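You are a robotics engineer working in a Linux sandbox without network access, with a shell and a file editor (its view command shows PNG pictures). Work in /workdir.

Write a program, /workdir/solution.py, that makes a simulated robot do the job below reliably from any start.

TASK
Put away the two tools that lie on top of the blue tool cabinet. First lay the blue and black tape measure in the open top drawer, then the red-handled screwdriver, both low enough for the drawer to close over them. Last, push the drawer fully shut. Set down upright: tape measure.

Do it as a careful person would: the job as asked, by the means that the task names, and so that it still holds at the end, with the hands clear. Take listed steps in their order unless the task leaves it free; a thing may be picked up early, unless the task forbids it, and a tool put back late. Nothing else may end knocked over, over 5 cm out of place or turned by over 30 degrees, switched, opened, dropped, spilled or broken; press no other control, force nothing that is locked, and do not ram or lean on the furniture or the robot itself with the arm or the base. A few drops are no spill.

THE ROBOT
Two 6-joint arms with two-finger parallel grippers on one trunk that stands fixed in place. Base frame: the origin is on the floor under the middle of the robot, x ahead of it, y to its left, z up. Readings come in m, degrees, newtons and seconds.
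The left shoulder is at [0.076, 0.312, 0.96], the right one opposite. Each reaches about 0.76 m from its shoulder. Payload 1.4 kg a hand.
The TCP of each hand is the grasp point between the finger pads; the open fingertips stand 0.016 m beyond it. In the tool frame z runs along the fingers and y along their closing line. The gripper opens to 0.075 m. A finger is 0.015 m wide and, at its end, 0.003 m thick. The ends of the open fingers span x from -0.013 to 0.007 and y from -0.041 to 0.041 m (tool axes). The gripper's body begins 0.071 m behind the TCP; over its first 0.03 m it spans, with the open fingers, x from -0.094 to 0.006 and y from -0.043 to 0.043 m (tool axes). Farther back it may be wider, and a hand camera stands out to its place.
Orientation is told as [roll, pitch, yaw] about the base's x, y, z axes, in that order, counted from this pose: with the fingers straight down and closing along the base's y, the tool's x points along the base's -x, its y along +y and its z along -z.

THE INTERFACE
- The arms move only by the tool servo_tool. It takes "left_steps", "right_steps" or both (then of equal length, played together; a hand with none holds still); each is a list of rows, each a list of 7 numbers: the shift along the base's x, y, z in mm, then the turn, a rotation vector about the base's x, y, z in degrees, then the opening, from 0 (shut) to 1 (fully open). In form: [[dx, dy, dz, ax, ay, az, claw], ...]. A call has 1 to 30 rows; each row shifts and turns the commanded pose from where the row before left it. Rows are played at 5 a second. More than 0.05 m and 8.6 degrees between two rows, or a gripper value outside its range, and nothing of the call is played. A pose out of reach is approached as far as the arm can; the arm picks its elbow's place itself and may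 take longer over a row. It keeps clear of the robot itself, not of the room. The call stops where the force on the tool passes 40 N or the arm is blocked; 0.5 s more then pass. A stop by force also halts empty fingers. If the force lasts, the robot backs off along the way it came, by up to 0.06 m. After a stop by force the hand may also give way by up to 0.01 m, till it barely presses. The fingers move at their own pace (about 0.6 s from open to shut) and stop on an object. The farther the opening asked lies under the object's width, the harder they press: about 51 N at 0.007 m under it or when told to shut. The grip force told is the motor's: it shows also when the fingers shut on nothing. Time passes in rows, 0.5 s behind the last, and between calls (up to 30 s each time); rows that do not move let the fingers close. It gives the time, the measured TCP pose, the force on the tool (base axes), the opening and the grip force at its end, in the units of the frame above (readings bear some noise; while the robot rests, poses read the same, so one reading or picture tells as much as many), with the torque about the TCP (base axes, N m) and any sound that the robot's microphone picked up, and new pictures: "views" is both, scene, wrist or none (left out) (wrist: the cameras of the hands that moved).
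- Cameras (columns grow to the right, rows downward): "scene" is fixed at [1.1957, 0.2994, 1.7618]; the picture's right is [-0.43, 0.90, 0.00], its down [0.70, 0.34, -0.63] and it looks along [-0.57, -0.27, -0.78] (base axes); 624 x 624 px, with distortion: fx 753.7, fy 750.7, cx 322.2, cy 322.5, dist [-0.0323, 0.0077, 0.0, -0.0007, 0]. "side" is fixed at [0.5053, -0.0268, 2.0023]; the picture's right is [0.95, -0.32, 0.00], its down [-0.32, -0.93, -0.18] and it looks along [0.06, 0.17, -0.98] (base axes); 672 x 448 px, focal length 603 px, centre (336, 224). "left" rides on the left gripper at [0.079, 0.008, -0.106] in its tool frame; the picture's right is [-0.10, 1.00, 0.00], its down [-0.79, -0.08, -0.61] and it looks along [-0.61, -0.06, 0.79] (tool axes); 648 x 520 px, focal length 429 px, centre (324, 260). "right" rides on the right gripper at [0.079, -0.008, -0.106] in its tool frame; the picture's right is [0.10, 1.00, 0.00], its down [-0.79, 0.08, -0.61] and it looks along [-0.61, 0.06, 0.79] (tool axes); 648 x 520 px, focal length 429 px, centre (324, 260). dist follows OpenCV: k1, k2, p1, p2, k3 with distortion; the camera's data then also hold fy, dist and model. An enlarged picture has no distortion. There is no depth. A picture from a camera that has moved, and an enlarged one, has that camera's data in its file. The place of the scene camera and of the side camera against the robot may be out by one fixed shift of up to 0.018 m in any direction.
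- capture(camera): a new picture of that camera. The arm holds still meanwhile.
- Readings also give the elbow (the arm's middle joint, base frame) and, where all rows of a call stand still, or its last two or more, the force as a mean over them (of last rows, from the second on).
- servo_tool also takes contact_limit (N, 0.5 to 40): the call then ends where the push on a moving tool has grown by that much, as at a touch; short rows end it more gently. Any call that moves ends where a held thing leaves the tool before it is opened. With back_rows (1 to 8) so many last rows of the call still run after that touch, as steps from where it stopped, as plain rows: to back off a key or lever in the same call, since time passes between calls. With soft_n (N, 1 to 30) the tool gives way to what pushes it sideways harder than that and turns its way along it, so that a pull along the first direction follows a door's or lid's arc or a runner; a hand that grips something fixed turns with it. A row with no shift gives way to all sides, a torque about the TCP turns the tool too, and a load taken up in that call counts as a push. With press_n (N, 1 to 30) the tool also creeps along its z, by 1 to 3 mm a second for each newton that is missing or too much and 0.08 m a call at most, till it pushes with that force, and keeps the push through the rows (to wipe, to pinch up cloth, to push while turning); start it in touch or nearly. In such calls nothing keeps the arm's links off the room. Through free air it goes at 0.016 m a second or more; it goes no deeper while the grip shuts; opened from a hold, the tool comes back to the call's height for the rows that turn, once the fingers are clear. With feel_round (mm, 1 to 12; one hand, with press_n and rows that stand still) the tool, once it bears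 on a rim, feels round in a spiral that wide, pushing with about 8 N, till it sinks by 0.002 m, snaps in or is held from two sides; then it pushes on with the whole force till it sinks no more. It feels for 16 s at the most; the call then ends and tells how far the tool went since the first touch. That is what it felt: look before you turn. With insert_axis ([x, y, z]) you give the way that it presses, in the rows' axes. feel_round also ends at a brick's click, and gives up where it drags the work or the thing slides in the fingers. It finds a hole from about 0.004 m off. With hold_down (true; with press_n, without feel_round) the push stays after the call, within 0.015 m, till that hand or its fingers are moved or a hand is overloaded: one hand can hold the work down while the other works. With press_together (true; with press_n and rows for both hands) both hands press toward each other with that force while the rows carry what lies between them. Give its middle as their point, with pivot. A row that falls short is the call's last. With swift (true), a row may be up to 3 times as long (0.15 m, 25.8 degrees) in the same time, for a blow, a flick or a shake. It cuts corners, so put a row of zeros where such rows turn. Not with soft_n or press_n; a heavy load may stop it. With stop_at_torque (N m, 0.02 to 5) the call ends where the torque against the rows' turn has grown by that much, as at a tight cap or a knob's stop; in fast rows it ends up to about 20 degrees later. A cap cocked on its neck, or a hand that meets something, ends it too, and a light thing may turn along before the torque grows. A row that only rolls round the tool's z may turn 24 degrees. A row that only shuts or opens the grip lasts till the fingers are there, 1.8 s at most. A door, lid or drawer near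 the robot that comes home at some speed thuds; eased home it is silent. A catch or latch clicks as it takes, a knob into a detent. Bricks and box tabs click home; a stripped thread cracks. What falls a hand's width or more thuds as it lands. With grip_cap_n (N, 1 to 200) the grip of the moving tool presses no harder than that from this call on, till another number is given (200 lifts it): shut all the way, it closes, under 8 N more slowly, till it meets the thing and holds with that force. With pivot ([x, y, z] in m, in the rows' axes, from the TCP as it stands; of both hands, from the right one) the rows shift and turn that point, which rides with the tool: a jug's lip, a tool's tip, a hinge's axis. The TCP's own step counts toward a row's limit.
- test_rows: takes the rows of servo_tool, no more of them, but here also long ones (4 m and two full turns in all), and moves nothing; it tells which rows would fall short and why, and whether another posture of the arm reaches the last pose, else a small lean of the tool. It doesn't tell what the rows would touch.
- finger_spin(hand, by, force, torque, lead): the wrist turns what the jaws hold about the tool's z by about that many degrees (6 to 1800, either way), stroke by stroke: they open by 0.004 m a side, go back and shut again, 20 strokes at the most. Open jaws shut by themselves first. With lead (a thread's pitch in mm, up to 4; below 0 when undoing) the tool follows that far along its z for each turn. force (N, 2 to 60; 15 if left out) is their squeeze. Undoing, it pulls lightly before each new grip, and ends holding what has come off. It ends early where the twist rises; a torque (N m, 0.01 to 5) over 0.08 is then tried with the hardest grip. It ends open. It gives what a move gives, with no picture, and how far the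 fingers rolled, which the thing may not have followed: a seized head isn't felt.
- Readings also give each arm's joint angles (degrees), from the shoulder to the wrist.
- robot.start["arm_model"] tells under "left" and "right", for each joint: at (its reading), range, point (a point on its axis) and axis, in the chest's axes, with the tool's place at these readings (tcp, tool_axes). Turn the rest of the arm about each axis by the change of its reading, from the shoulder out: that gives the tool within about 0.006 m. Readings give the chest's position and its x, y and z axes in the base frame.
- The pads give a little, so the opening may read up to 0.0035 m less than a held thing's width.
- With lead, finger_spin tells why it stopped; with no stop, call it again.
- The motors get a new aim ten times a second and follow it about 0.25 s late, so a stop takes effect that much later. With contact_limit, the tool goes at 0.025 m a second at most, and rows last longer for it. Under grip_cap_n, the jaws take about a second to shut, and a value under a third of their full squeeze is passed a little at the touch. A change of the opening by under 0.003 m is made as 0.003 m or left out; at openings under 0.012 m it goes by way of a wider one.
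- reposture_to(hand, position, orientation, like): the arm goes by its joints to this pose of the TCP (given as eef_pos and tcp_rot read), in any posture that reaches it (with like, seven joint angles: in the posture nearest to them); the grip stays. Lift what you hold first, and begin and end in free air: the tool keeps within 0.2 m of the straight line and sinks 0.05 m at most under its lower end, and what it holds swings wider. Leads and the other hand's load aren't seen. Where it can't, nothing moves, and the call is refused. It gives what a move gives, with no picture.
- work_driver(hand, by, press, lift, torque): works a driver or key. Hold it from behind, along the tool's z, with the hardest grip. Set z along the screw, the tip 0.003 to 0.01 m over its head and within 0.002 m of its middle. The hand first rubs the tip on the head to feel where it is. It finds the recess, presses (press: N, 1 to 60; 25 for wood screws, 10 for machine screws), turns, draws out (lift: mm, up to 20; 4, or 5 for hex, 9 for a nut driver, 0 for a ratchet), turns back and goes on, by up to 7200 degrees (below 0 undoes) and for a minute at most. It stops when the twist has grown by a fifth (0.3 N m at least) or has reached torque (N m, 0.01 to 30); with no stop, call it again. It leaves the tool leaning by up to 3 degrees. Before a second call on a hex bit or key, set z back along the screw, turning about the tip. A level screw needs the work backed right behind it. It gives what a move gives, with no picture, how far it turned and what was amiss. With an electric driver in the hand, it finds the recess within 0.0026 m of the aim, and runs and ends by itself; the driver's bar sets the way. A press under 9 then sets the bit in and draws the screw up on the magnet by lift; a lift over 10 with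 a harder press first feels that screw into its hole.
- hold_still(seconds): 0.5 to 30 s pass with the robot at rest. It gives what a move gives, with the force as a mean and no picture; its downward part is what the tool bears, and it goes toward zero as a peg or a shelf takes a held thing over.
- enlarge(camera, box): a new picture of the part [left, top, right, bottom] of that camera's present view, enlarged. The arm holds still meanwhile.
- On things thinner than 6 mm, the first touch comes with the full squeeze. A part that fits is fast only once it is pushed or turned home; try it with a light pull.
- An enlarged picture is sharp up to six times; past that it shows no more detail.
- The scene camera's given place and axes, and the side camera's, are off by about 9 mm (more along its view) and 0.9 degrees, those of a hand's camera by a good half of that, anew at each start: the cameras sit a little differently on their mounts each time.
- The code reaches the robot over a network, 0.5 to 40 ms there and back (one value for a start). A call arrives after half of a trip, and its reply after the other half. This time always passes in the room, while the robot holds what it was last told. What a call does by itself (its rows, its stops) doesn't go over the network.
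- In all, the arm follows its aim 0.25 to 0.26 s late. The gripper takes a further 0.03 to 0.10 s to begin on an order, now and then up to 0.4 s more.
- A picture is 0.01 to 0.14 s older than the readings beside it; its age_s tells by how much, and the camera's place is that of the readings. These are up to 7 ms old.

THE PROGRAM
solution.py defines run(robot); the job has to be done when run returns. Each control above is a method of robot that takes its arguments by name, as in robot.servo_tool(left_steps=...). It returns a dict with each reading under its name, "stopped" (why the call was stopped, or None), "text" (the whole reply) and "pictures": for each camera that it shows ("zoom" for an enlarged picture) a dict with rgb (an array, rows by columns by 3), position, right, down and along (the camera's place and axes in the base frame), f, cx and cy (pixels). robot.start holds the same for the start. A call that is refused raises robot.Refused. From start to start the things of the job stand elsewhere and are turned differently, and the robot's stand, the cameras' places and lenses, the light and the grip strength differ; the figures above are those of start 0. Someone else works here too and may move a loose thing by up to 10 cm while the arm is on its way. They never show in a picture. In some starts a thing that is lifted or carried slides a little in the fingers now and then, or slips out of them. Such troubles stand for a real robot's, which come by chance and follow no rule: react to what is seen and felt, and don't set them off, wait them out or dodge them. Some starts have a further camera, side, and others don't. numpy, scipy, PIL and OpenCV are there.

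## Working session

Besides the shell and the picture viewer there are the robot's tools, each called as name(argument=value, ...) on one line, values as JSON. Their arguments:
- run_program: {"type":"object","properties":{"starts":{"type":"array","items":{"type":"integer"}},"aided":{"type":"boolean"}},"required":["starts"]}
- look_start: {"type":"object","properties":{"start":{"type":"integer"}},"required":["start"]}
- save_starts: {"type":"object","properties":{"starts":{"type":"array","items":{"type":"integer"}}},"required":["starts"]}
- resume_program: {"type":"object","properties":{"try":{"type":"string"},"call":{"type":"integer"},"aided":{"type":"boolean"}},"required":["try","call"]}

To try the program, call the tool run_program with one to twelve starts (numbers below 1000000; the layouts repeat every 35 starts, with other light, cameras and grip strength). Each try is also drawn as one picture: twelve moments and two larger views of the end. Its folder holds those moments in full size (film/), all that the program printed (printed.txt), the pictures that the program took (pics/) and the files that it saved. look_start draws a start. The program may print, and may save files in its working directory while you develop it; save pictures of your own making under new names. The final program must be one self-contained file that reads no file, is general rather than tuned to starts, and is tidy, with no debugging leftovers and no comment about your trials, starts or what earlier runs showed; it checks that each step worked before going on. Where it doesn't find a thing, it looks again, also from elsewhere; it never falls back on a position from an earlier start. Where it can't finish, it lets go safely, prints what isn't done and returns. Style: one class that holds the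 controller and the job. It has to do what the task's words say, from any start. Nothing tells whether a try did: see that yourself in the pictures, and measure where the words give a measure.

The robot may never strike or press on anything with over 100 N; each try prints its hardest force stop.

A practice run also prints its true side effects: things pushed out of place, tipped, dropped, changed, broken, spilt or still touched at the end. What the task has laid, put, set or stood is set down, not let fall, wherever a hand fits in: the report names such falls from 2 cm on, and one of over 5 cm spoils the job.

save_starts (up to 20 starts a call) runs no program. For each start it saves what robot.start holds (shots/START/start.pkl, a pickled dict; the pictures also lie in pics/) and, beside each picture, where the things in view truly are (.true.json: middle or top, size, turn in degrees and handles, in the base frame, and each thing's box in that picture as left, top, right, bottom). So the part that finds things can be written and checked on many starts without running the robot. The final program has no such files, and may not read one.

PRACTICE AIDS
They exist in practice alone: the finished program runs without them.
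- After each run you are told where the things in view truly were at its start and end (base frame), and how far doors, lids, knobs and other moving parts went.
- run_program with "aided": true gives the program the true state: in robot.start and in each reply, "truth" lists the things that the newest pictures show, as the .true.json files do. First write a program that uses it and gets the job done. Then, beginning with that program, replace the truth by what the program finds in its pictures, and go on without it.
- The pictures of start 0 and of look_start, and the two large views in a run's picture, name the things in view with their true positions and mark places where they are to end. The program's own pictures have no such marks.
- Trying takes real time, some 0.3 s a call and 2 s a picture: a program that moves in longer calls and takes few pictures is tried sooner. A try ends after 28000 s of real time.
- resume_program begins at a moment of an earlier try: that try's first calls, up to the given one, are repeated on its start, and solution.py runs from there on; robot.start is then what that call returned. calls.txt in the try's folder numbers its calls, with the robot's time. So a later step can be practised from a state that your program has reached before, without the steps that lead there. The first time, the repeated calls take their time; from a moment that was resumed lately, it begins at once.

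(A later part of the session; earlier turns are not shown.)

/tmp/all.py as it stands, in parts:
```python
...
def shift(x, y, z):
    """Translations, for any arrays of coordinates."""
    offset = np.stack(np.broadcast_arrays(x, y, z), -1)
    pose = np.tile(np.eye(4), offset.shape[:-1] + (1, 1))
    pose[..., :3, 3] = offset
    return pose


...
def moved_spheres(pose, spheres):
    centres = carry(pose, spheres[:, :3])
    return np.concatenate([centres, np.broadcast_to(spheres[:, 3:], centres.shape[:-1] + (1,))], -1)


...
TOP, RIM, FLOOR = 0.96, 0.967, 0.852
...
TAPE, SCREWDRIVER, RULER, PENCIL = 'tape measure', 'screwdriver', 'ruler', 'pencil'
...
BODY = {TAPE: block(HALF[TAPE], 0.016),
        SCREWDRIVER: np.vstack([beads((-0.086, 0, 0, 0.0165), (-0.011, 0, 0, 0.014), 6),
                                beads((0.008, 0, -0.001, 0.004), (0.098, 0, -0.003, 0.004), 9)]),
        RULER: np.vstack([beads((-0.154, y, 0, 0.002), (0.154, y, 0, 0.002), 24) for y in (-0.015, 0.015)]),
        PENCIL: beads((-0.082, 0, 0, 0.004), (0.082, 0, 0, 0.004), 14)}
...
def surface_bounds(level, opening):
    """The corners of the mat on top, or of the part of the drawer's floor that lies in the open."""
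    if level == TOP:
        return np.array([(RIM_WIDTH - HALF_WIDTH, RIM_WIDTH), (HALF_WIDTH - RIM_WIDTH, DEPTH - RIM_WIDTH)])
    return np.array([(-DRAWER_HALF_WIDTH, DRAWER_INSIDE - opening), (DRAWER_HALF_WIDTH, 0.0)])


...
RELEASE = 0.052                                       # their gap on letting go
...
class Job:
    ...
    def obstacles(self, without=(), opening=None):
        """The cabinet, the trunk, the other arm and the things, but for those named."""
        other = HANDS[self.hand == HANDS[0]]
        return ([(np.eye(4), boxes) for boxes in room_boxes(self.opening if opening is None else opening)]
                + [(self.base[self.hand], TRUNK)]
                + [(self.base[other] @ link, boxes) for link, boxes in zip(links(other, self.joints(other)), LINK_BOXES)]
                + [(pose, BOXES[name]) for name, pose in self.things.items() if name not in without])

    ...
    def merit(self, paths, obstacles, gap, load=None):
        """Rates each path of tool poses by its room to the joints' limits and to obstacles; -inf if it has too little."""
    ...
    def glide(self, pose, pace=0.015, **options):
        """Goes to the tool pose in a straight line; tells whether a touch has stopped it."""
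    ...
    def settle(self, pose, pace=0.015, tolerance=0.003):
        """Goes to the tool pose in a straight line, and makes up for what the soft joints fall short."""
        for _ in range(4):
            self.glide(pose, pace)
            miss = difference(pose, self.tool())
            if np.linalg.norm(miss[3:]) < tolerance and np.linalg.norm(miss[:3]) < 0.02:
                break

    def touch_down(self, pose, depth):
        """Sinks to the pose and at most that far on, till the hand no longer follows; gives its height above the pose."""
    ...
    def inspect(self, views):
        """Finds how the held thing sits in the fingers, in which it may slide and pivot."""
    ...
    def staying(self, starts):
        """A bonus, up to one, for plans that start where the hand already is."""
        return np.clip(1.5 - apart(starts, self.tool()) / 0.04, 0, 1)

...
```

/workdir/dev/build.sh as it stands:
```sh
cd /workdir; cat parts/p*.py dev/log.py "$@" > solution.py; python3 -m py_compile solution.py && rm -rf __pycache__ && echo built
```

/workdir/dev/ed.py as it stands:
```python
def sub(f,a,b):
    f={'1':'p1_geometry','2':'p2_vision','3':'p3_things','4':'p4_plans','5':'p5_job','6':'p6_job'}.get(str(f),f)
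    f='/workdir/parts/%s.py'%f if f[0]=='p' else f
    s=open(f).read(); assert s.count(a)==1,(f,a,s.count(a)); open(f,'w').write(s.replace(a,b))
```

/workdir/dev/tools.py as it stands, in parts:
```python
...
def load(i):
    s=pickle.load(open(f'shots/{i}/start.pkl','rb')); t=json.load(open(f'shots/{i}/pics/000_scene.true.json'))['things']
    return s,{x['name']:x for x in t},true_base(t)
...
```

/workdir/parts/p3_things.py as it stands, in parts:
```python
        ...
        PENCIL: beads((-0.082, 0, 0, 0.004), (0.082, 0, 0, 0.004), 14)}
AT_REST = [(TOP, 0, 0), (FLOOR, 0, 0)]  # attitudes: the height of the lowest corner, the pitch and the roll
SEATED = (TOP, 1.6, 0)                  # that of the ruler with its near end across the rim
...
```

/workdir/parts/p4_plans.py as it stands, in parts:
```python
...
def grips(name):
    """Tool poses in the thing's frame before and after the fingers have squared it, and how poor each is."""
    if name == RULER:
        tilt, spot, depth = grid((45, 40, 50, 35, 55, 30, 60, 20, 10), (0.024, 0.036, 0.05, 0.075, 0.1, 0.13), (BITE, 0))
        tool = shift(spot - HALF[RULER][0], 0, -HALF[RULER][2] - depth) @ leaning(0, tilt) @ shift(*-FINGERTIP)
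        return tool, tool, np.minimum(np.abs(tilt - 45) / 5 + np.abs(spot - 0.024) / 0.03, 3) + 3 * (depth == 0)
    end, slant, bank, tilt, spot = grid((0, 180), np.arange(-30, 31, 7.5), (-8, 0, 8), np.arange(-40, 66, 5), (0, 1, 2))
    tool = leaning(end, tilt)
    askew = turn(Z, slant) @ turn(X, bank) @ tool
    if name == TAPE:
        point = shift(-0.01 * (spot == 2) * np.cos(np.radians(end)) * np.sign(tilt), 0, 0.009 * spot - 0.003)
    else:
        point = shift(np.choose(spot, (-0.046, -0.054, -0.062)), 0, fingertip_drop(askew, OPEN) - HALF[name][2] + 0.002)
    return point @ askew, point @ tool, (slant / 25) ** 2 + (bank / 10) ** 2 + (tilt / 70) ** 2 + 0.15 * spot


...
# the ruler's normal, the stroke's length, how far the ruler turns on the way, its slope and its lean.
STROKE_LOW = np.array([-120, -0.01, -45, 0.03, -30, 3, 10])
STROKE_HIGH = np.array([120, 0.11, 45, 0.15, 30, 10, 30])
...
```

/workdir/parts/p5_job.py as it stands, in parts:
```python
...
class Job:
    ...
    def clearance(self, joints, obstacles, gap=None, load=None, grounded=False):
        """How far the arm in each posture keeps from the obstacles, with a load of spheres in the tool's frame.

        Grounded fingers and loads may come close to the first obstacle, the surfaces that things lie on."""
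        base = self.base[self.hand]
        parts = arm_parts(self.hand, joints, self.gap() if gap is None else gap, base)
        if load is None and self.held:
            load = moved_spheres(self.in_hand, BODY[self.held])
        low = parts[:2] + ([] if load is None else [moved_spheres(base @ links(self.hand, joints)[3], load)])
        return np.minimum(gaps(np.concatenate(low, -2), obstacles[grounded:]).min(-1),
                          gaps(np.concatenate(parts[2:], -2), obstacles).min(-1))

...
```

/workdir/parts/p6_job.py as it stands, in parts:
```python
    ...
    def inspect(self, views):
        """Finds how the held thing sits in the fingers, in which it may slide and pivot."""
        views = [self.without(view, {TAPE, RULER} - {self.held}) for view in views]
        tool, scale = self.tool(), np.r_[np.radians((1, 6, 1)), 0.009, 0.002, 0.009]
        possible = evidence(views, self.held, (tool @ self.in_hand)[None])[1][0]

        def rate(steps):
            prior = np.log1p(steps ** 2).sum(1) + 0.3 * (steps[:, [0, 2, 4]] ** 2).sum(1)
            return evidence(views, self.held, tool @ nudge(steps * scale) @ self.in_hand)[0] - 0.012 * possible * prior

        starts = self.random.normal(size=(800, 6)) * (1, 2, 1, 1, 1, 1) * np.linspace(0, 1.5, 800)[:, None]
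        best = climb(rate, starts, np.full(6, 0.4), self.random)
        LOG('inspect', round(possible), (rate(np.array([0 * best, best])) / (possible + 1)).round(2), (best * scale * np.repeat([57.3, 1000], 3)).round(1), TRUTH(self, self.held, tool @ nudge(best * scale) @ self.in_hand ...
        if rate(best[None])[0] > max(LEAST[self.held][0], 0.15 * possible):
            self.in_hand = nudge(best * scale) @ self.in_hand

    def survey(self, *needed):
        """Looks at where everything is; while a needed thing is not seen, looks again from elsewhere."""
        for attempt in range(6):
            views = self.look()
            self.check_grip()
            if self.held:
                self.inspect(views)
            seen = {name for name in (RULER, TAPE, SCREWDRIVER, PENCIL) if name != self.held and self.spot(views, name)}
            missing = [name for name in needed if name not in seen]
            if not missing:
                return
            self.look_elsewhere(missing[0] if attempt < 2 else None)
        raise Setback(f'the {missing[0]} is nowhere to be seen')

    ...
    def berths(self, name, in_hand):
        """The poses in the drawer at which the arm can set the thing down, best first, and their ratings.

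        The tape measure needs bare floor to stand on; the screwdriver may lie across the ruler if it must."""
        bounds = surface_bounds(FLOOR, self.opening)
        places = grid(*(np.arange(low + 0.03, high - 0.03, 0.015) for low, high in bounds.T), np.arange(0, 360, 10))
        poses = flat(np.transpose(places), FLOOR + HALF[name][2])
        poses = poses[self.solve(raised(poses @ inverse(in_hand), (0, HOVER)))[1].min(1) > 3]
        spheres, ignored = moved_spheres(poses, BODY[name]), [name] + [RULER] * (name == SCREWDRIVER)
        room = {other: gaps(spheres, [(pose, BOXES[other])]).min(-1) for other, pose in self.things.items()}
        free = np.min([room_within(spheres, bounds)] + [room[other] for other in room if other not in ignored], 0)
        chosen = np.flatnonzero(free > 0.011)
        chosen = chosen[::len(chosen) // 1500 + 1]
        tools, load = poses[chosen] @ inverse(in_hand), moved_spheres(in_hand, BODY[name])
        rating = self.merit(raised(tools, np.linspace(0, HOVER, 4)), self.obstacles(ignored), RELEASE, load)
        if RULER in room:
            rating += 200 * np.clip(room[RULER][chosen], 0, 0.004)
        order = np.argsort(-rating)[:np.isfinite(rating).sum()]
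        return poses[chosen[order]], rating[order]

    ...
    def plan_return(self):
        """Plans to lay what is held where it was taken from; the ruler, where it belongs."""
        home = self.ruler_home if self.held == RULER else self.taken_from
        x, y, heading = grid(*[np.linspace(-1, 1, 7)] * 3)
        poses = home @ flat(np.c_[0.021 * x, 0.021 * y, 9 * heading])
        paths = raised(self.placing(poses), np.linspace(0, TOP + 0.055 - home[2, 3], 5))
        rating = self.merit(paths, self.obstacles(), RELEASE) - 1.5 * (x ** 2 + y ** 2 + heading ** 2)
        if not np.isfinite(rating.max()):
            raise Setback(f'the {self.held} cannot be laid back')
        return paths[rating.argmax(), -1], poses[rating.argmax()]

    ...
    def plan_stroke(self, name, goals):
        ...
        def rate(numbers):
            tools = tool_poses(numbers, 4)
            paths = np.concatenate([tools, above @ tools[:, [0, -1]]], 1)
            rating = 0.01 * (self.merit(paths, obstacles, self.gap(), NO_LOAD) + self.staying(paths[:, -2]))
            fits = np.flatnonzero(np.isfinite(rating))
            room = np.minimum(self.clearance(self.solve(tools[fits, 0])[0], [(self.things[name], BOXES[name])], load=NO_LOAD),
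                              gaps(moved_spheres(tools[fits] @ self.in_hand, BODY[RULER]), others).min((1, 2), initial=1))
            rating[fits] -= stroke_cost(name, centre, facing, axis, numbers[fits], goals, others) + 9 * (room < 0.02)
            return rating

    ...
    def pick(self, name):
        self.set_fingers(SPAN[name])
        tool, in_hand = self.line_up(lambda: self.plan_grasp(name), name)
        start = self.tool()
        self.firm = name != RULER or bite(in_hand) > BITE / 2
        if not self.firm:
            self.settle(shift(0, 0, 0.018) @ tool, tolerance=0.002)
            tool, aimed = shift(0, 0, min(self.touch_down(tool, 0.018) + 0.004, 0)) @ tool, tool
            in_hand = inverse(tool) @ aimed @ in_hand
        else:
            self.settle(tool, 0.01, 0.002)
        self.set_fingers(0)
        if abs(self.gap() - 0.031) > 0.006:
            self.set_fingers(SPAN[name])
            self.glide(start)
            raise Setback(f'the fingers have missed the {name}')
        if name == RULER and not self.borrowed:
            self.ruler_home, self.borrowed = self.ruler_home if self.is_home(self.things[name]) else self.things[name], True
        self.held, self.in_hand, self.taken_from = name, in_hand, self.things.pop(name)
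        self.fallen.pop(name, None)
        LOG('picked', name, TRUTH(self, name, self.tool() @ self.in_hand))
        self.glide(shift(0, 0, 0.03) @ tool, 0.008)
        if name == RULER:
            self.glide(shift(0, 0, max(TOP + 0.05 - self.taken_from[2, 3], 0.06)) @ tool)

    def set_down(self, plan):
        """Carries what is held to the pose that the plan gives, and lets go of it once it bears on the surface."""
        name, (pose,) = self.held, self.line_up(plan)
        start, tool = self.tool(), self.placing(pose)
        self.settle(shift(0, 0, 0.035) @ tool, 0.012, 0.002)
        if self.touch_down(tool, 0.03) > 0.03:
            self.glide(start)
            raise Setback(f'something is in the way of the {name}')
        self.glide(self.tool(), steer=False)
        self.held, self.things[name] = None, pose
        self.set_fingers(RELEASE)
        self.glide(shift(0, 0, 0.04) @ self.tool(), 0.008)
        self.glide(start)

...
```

View /workdir/view/a.png

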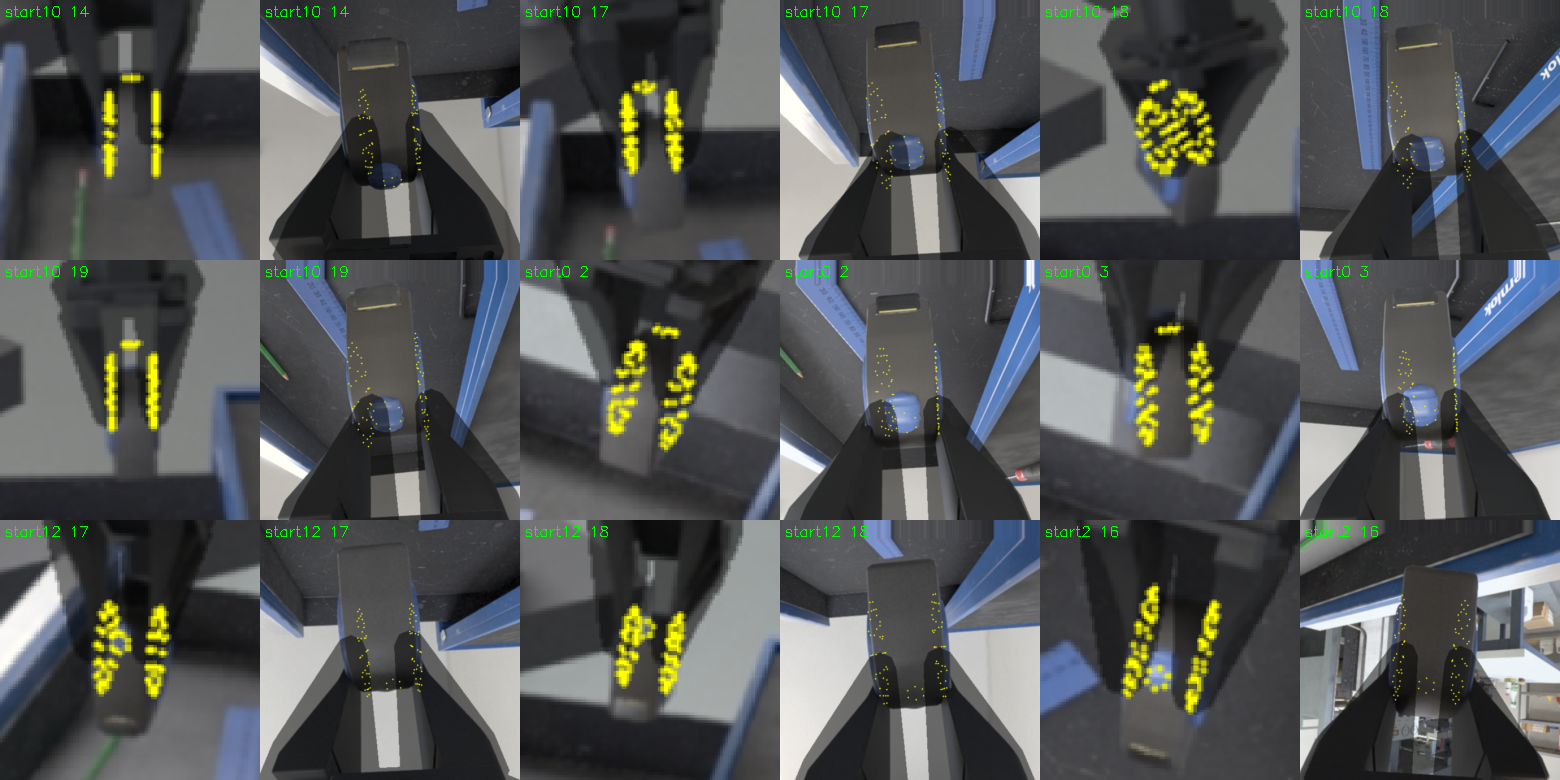

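```bash
cd /workdir && python3 - <<'E'
import json
for t in json.load(open('shots/0/pics/000_scene.true.json'))['things']+json.load(open('shots/0/pics/000_right.true.json'))['things']:
    if t['name'] in('hex key','tape measure','ruler'): print({k:t[k] for k in t if k in('name','centre','size','yaw')})
exec(open('dev/ed.py').read())
sub(6,"            if self.held:\n                self.inspect(views)","            if self.held in (RULER, SCREWDRIVER):\n                self.inspect(views)")
sub(6,"{TAPE, RULER} - {self.held}) for view in views]\n        tool, scale","{TAPE}) for view in views]\n        tool, scale")
sub(5,"""            load = moved_spheres(self.in_hand, BODY[self.held])
""","""            load = moved_spheres(self.in_hand, CARRIED[self.held])
""")
sub(3,"AT_REST = [","CARRIED = dict(BODY, **{name: np.vstack([BODY[name], BODY[name] - (0, 0, drop, 0)])  # it may slide in the fingers\n                        for name, drop in ((TAPE, 0.03), (SCREWDRIVER, 0.015))})\nAT_REST = [")
sub(6,"rating = self.merit(paths, self.obstacles(), RELEASE) - 1.5","rating = self.merit(paths, self.obstacles(), RELEASE, moved_spheres(self.in_hand, BODY[self.held])) - 1.5")
sub(6,"""        self.glide(shift(0, 0, 0.03) @ tool, 0.008)
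        if name == RULER:
            self.glide(shift(0, 0, max(TOP + 0.05 - self.taken_from[2, 3], 0.06)) @ tool)
""","""        self.glide(shift(0, 0, 0.03) @ tool, 0.008)
        if name == RULER:
            start = shift(0, 0, max(TOP + 0.05 - self.taken_from[2, 3], 0.06)) @ tool
        self.settle(start, tolerance=0.008)
""")
sub(6,"""        self.settle(shift(0, 0, 0.035) @ tool, 0.012, 0.002)
        if self.touch_down(tool, 0.03) > 0.03:""","""        self.settle(shift(0, 0, 0.048 if name == TAPE else 0.03) @ tool, 0.012, 0.002)
        if self.touch_down(tool, 0.03) > 0.042:""")
sub(4,"(0.024, 0.036, 0.05,","(0.022, 0.036, 0.05,")
sub(4,"np.abs(spot - 0.024)","np.abs(spot - 0.022)")
sub(4,"-30, 3, 10])","-30, 3, 0])")
sub(6,"self.staying(paths[:, -2]))","self.staying(paths[:, -2])\n                             + np.minimum(numbers[:, 6], 12) / 6)")
sub(6,"        bounds = surface_bounds(FLOOR, self.opening)\n","        bounds = surface_bounds(FLOOR, self.opening) - [(0, 0), (0, 0.008)]\n")
E
bash dev/build.sh
```

```text
{'name': 'tape measure', 'centre': [0.545, 0.239, 0.993], 'size': [0.072, 0.032, 0.067], 'yaw': 145.0}
{'name': 'ruler', 'centre': [0.576, 0.008, 0.854], 'size': [0.312, 0.034, 0.003], 'yaw': 16.0}
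{'name': 'hex key', 'centre': [0.476, 0.155, 0.855], 'size': [0.095, 0.036, 0.005], 'yaw': 5.0}
{'name': 'tape measure', 'centre': [0.545, 0.239, 0.993], 'size': [0.072, 0.032, 0.067], 'yaw': 145.0}
{'name': 'ruler', 'centre': [0.576, 0.008, 0.854], 'size': [0.312, 0.034, 0.003], 'yaw': 16.0}
{'name': 'hex key', 'centre': [0.476, 0.155, 0.855], 'size': [0.095, 0.036, 0.005], 'yaw': 5.0}
built
```

run_program(starts=[8,11,15,13,9,1], aided=true)

```text
start 8: the program ran to its end; ended at 582 s after 485 calls; force stops 0; side effects: none; picture: runs/020_start8/film.png
truly, at the start (base frame, m): tape measure middle [0.8, 0.24, 0.993], turned -162.0 degrees; top tool cabinet drawer inside top [0.672, 0.036, 0.852], turned -45.0 degrees; cross screwdriver middle [0.97, 0.051, 0.975], turned 84.0 degrees; top tool cabinet drawer middle [0.609, -0.027, 0.872], slid to 0.3 (shut 0.0, open 0.375); pencil middle [0.454, 0.032, 0.856], turned -45.0 degrees; hex key middle [0.623, 0.232, 0.855], turned -40.0 degrees; ruler middle [0.59, 0.058, 0.854], turned -29.0 degrees
truly, at the end (base frame, m): tape measure middle [0.799, 0.196, 0.886], turned 144.0 degrees; cross screwdriver middle [0.771, 0.334, 0.868], turned -45.0 degrees; top tool cabinet drawer middle [0.821, 0.185, 0.872], slid to -0.0 (shut 0.0, open 0.375); pencil middle [0.667, 0.246, 0.856], turned -45.0 degrees; ruler middle [0.81, 0.27, 0.854], turned -30.0 degrees; second tool cabinet drawer middle [0.821, 0.185, 0.779], slid to 0.0 (shut 0.0, open 0.375); third tool cabinet drawer middle [0.821, 0.185, 0.685], slid to 0.0 (shut 0.0, open 0.375); hex key middle [0.836, 0.445, 0.855], turned -41.0 degrees
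truly, parts that move: top tool cabinet drawer slides from 0 (shut) to 375 (open) mm: 300 at the start, -0 to 300 on the way, -0 at the end; second tool cabinet drawer slides from 0 (shut) to 375 (open) mm: 0 at the start, 0 to 0 on the way, 0 at the end; third tool cabinet drawer slides from 0 (shut) to 375 (open) mm: 0 at the start, 0 to 0 on the way, 0 at the end; fourth tool cabinet drawer slides from 0 (shut) to 375 (open) mm: 0 at the start, 0 to 0 on the way, 0 at the end
Both tools are in the drawer, and it is shut.

start 11: the program ran to its end; ended at 701 s after 568 calls; force stops 0; side effects: none; picture: runs/020_start11/film.png
truly, at the start (base frame, m): tape measure middle [0.809, 0.25, 0.993], turned 119.0 degrees; top tool cabinet drawer inside top [0.672, 0.036, 0.852], turned -45.0 degrees; cross screwdriver middle [0.967, 0.047, 0.975], turned -103.0 degrees; top tool cabinet drawer middle [0.609, -0.027, 0.872], slid to 0.3 (shut 0.0, open 0.375); pencil middle [0.454, 0.032, 0.856], turned -45.0 degrees; hex key middle [0.623, 0.232, 0.855], turned -40.0 degrees; ruler middle [0.59, 0.058, 0.854], turned -29.0 degrees
truly, at the end (base frame, m): tape measure middle [0.773, 0.208, 0.886], turned -43.0 degrees; cross screwdriver middle [0.784, 0.343, 0.867], turned -45.0 degrees; top tool cabinet drawer middle [0.821, 0.185, 0.872], slid to -0.0 (shut 0.0, open 0.375); pencil middle [0.667, 0.245, 0.856], turned -45.0 degrees; ruler middle [0.807, 0.268, 0.854], turned -29.0 degrees; second tool cabinet drawer middle [0.821, 0.185, 0.779], slid to 0.0 (shut 0.0, open 0.375); third tool cabinet drawer middle [0.821, 0.185, 0.685], slid to 0.0 (shut 0.0, open 0.375)
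truly, parts that move: top tool cabinet drawer slides from 0 (shut) to 375 (open) mm: 300 at the start, -0 to 300 on the way, -0 at the end; second tool cabinet drawer slides from 0 (shut) to 375 (open) mm: 0 at the start, 0 to 0 on the way, 0 at the end; third tool cabinet drawer slides from 0 (shut) to 375 (open) mm: 0 at the start, 0 to 0 on the way, 0 at the end; fourth tool cabinet drawer slides from 0 (shut) to 375 (open) mm: 0 at the start, 0 to 0 on the way, 0 at the end
Both tools are in the drawer, and it is shut.

start 15: the program ran to its end; ended at 433 s after 370 calls; force stops 0; side effects: none; picture: runs/020_start15/film.png
truly, at the start (base frame, m): tape measure middle [0.731, 0.216, 0.993], turned -136.0 degrees; top tool cabinet drawer inside top [0.672, 0.036, 0.852], turned -45.0 degrees; cross screwdriver middle [0.969, 0.048, 0.975], turned -4.0 degrees; top tool cabinet drawer middle [0.609, -0.027, 0.872], slid to 0.3 (shut 0.0, open 0.375); pencil middle [0.454, 0.032, 0.856], turned -45.0 degrees; ruler middle [0.59, 0.058, 0.854], turned -29.0 degrees
truly, at the end (base frame, m): tape measure middle [0.744, 0.405, 0.886], turned 135.0 degrees; cross screwdriver middle [0.709, 0.272, 0.867], turned -47.0 degrees; top tool cabinet drawer middle [0.821, 0.185, 0.872], slid to -0.0 (shut 0.0, open 0.375); pencil middle [0.667, 0.245, 0.856], turned -45.0 degrees; ruler middle [0.808, 0.273, 0.854], turned -34.0 degrees; second tool cabinet drawer middle [0.821, 0.185, 0.779], slid to 0.0 (shut 0.0, open 0.375); third tool cabinet drawer middle [0.821, 0.185, 0.685], slid to 0.0 (shut 0.0, open 0.375)
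truly, parts that move: top tool cabinet drawer slides from 0 (shut) to 375 (open) mm: 300 at the start, -0 to 300 on the way, -0 at the end; second tool cabinet drawer slides from 0 (shut) to 375 (open) mm: 0 at the start, 0 to 0 on the way, 0 at the end; third tool cabinet drawer slides from 0 (shut) to 375 (open) mm: 0 at the start, 0 to 0 on the way, 0 at the end; fourth tool cabinet drawer slides from 0 (shut) to 375 (open) mm: 0 at the start, 0 to 0 on the way, 0 at the end
Trying again, as there is no room for the screwdriver in the drawer.
Trying again, as there is no room for the screwdriver in the drawer.
Trying again, as there is no room for the screwdriver in the drawer.
Both tools are in the drawer, and it is shut.

start 13: the program ran to its end; ended at 350 s after 281 calls; force stops 0; side effects: none; picture: runs/020_start13/film.png
truly, at the start (base frame, m): tape measure middle [0.007, 0.649, 0.993], turned -120.0 degrees; top tool cabinet drawer inside top [0.388, 0.672, 0.852], turned 45.0 degrees; cross screwdriver middle [0.146, 1.02, 0.975], turned -83.0 degrees; top tool cabinet drawer middle [0.452, 0.609, 0.872], slid to 0.3 (shut 0.0, open 0.375); pencil middle [0.393, 0.454, 0.856], turned 45.0 degrees; ruler middle [0.366, 0.59, 0.854], turned 61.0 degrees; hex key middle [0.192, 0.623, 0.855], turned 50.0 degrees
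truly, at the end (base frame, m): tape measure middle [0.241, 0.795, 0.886], turned -135.0 degrees; cross screwdriver middle [0.148, 0.846, 0.868], turned 45.0 degrees; top tool cabinet drawer middle [0.24, 0.821, 0.872], slid to -0.0 (shut 0.0, open 0.375); pencil middle [0.179, 0.667, 0.856], turned 45.0 degrees; ruler middle [0.168, 0.812, 0.854], turned 68.0 degrees; second tool cabinet drawer middle [0.24, 0.821, 0.779], slid to 0.0 (shut 0.0, open 0.375); third tool cabinet drawer middle [0.24, 0.821, 0.685], slid to 0.0 (shut 0.0, open 0.375)
truly, parts that move: top tool cabinet drawer slides from 0 (shut) to 375 (open) mm: 300 at the start, -0 to 300 on the way, -0 at the end; second tool cabinet drawer slides from 0 (shut) to 375 (open) mm: 0 at the start, 0 to 0 on the way, 0 at the end; third tool cabinet drawer slides from 0 (shut) to 375 (open) mm: 0 at the start, 0 to 0 on the way, 0 at the end
Both tools are in the drawer, and it is shut.

start 9: the program ran to its end; ended at 286 s after 238 calls; force stops 0; side effects: none; picture: runs/020_start9/film.png
truly, at the start (base frame, m): tape measure middle [0.493, 0.234, 0.993], turned -159.0 degrees; top tool cabinet drawer inside top [0.65, 0.101, 0.852], turned 0.0 degrees; cross screwdriver middle [0.835, 0.33, 0.975], turned 108.0 degrees; top tool cabinet drawer middle [0.65, 0.011, 0.872], slid to 0.3 (shut 0.0, open 0.375); pencil middle [0.498, -0.057, 0.856], turned 0.0 degrees; ruler middle [0.576, 0.058, 0.854], turned 16.0 degrees; hex key middle [0.476, 0.205, 0.855], turned 5.0 degrees
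truly, at the end (base frame, m): cross screwdriver middle [0.634, 0.4, 0.867], turned 20.0 degrees; top tool cabinet drawer middle [0.65, 0.311, 0.872], slid to 0.0 (shut 0.0, open 0.375); pencil middle [0.498, 0.248, 0.856], turned 0.0 degrees; ruler middle [0.584, 0.353, 0.854], turned 15.0 degrees; second tool cabinet drawer middle [0.65, 0.311, 0.779], slid to 0.0 (shut 0.0, open 0.375); hex key middle [0.476, 0.506, 0.855], turned 4.0 degrees
truly, parts that move: top tool cabinet drawer slides from 0 (shut) to 375 (open) mm: 300 at the start, 0 to 300.3 on the way, 0 at the end; second tool cabinet drawer slides from 0 (shut) to 375 (open) mm: 0 at the start, 0 to 0 on the way, 0 at the end; third tool cabinet drawer slides from 0 (shut) to 375 (open) mm: 0 at the start, 0 to 0 on the way, 0 at the end; fourth tool cabinet drawer slides from 0 (shut) to 375 (open) mm: 0 at the start, 0 to 0 on the way, 0 at the end
Both tools are in the drawer, and it is shut.

start 1: the program ran to its end; ended at 167 s after 117 calls; force stops 0; side effects: none; picture: runs/020_start1/film.png
truly, at the start (base frame, m): tape measure middle [0.095, 0.688, 0.993], turned 162.0 degrees; top tool cabinet drawer inside top [0.388, 0.672, 0.852], turned 45.0 degrees; cross screwdriver middle [0.042, 0.883, 0.975], turned 57.0 degrees; top tool cabinet drawer middle [0.452, 0.609, 0.872], slid to 0.3 (shut 0.0, open 0.375); pencil middle [0.393, 0.454, 0.856], turned 45.0 degrees; ruler middle [0.366, 0.59, 0.854], turned 61.0 degrees; hex key middle [0.192, 0.623, 0.855], turned 50.0 degrees
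truly, at the end (base frame, m): tape measure middle [0.293, 0.863, 0.886], turned 57.0 degrees; cross screwdriver middle [0.154, 0.875, 0.867], turned 55.0 degrees; top tool cabinet drawer middle [0.24, 0.821, 0.872], slid to 0.0 (shut 0.0, open 0.375); ruler middle [0.158, 0.8, 0.854], turned 60.0 degrees; second tool cabinet drawer middle [0.24, 0.821, 0.779], slid to 0.0 (shut 0.0, open 0.375); third tool cabinet drawer middle [0.24, 0.821, 0.685], slid to 0.0 (shut 0.0, open 0.375)
truly, parts that move: top tool cabinet drawer slides from 0 (shut) to 375 (open) mm: 300 at the start, 0 to 300 on the way, 0 at the end; second tool cabinet drawer slides from 0 (shut) to 375 (open) mm: 0 at the start, 0 to 0 on the way, 0 at the end; third tool cabinet drawer slides from 0 (shut) to 375 (open) mm: 0 at the start, 0 to 0 on the way, 0 at the end; fourth tool cabinet drawer slides from 0 (shut) to 375 (open) mm: 0 at the start, 0 to 0 on the way, 0 at the end
Both tools are in the drawer, and it is shut.
```

```bash
cd /workdir && ls && wc -l parts/* dev/log.py solution.py && cat dev/build.sh
```

```text
dev
parts
pics
runs
shots
solution.py
start0
view
   233 parts/p1_geometry.py
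   284 parts/p2_vision.py
   212 parts/p3_things.py
   174 parts/p4_plans.py
   345 parts/p5_job.py
   487 parts/p6_job.py
    56 dev/log.py
  1791 solution.py
  3582 total
cd /workdir; cat parts/p*.py dev/log.py "$@" > solution.py; python3 -m py_compile solution.py && rm -rf __pycache__ && echo built
```

```bash
cd /workdir && python3 dev/show.py 020_start15 | head -120
```

```text
runs/020_start15
0 cabinet 427 0.3020000000000002 [(0.96), (0.98)]
34 spot ruler True 3796 0.6 [-0.073 -0.123 14.911 0.852 0 -0]  e [1 1 -1] yaw -1
34 spot tape True 1644 0.86 [-0.086 0.088 -89.283 0.96 0 -0]  e [-1 0 1] yaw 2
34 spot sd True 1628 0.8 [0.199 0.138 40.38 0.96 0 -0]  e [-2 1 1] yaw -1
34 stow tape False -inf
52 touch -0.0005 lag 0.0116 [4.7 1.3]
54 picked ruler TRUE [-0.074 -0.121 0.854] yaw 15 tilt 0 f0.8520 | e [7 2 4] yaw 0
58 inspect 6526 [0.38 0.66] [0 0.6 -0.2 9.8 0.3 6.1] TRUE [-0.078 -0.123 1.002] yaw 15 tilt 3 f0.9930 | e [3 1 -6] yaw 0
58 stow tape False -inf
75 touch -0.0043 lag 0.0082 [3.3 4.3]
80 spot ruler True 6175 0.63 [-0.29 0.107 91.274 0.96 1.6 -0]  e [0 5 -2] yaw 0
90 picked ruler TRUE [-0.29 0.103 0.968] yaw 91 tilt 2 f0.9600 | e [-1 4 -2] yaw 0
92 stow tape False -inf
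92 stroke [57.849 0.036 1.6 0.106 -20.155 6.416 30] [0.022] predict (-0.182 0.096 -104) (-0.185 0.086 -103)
100 stroke [56.477 0.036 -0.046 0.107 -18.065 5.862 30] [0.032] predict (-0.183 0.096 -104) (-0.185 0.086 -104)
117 inspect 3884 [0.45 0.53] [-0.3 0.8 -0.1 -9.6 -0.4 2.6] TRUE [-0.164 -0.036 1.079] yaw 79 tilt 60 f1.0450 | e [3 11 -2] yaw 0
117 spot tape True 653 0.87 [-0.184 0.091 -103.516 0.96 0 -0]  e [-3 0 0] yaw 2
117 stow tape False 1.62
124 inspect 6512 [0.35 0.57] [-1 -0.9 0 11.6 1.8 -2.5] TRUE [-0.08 -0.121 1.029] yaw 15 tilt 1 f1.0240 | e [3 0 -6] yaw 0
135 touch -0.001 lag 0.0084 [3.5 1.4]
141 spot ruler True 7217 0.67 [-0.078 -0.124 14.306 0.852 0 -0]  e [2 0 -1] yaw 0
141 stow tape False 1.64
157 picked tape TRUE [-0.185 0.09 0.994] yaw -103 tilt 0 f0.9600 | e [-2 -1 -7] yaw 1
182 touch -0.0073 lag 0.0097 [2.4 2.4]
188 spot tape True 459 0.87 [-0.21 -0.07 -177.636 0.852 0 -0]  e [0 0 -0] yaw 2
188 stow tape True 1.6
188 stow sd False -inf
195 spot tape True 1894 0.94 [-0.209 -0.072 179.98 0.852 0 -0]  e [1 -1 -1] yaw -0
203 touch -0.0002 lag 0.0081 [3.2 1.6]
204 picked ruler TRUE [-0.08 -0.123 0.854] yaw 14 tilt 0 f0.8520 | e [5 1 3] yaw 0
208 inspect 6660 [0.41 0.67] [-0.1 -0.3 -0.3 9.4 0.3 6.8] TRUE [-0.083 -0.123 1.003] yaw 14 tilt 2 f0.9960 | e [3 0 -6] yaw 0
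208 spot tape True 460 0.82 [-0.211 -0.071 -177.803 0.852 0 -0]  e [-1 0 -1] yaw 2
208 stow sd False -inf
214 inspect 5612 [0.35 0.71] [1.7 1.6 -0.3 -7.7 -0.7 -0.2] TRUE [-0.286 0.101 1.044] yaw 89 tilt 3 f1.0330 | e [-1 6 -6] yaw -0
224 touch -0.0044 lag 0.0115 [3.5 5.3]
229 spot ruler True 5970 0.66 [-0.292 0.106 90.665 0.96 1.6 -0]  e [-2 4 -2] yaw -0
240 picked ruler TRUE [-0.293 0.103 0.968] yaw 90 tilt 2 f0.9600 | e [-1 4 -3] yaw 1
243 stow sd False -inf
243 stroke [23.605 0.031 17.415 0.15 18.92 3.685 12.429] [-0.231] predict (0.080 0.183 63) (0.078 0.177 62)
251 stroke [23.652 0.031 17.651 0.15 19.622 3.557 12.01] [-0.221] predict (0.079 0.182 66) (0.077 0.176 66)
265 spot sd True 1160 0.91 [0.104 0.171 43.803 0.96 0 -0]  e [-2 1 1] yaw -1
265 stow sd False -inf
265 stroke [29.437 0.031 16.871 0.15 17.793 3 15.606] [-0.134] predict (-0.019 0.192 74) (-0.020 0.185 75)
270 stroke [30.719 0.03 16.013 0.15 16.55 3.234 16.236] [-0.133] predict (-0.019 0.190 72) (-0.021 0.184 75)
286 spot sd True 1141 0.88 [0.008 0.185 9.243 0.96 0 0]  e [-2 0 0] yaw 0
286 stow sd False -inf
286 stroke [47.88 -0.01 -21.587 0.15 -17.072 7.616 13.609] [-0.094] predict (-0.084 0.222 64) (-0.083 0.225 64)
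291 stroke [47.773 -0.009 -20.71 0.15 -16.147 7.997 14.017] [-0.082] predict (-0.085 0.220 65) (-0.084 0.224 65)
308 spot sd True 1130 0.86 [-0.063 0.216 14.969 0.96 0 -0]  e [-3 1 1] yaw -1
308 stow sd False -inf
308 stroke [-52.989 0.036 18.293 0.149 8.879 8.514 12.898] [-0.051] predict (-0.099 0.104 -5) (-0.115 0.110 -2)
322 stroke [-52.922 0.037 18.712 0.149 9.531 8.645 14.651] [-0.042] predict (-0.100 0.104 -10) (-0.115 0.111 -3)
338 spot sd True 1145 0.89 [-0.1 0.125 65.56 0.96 0 -0]  e [-3 1 1] yaw 2
338 stow sd False 1.38
358 touch -0.001 lag 0.0095 [4.9 2.9]
364 spot ruler True 6593 0.65 [-0.069 -0.121 11.562 0.852 0 -0]  e [2 1 -1] yaw 1
364 stow sd False 1.44
380 picked sd TRUE [-0.098 0.125 0.975] yaw 62 tilt 21 f0.9540 | e [-4 2 0] yaw 2
384 SETBACK there is no room for the sd in the drawer
402 touch -0.0026 lag 0.0125 [6 3.3]
407 spot sd True 1027 0.91 [-0.145 -0.191 -1.498 0.852 0 0]  e [-5 2 0] yaw 1
407 stow sd True 0.78
430 pushed True -0.0015
```

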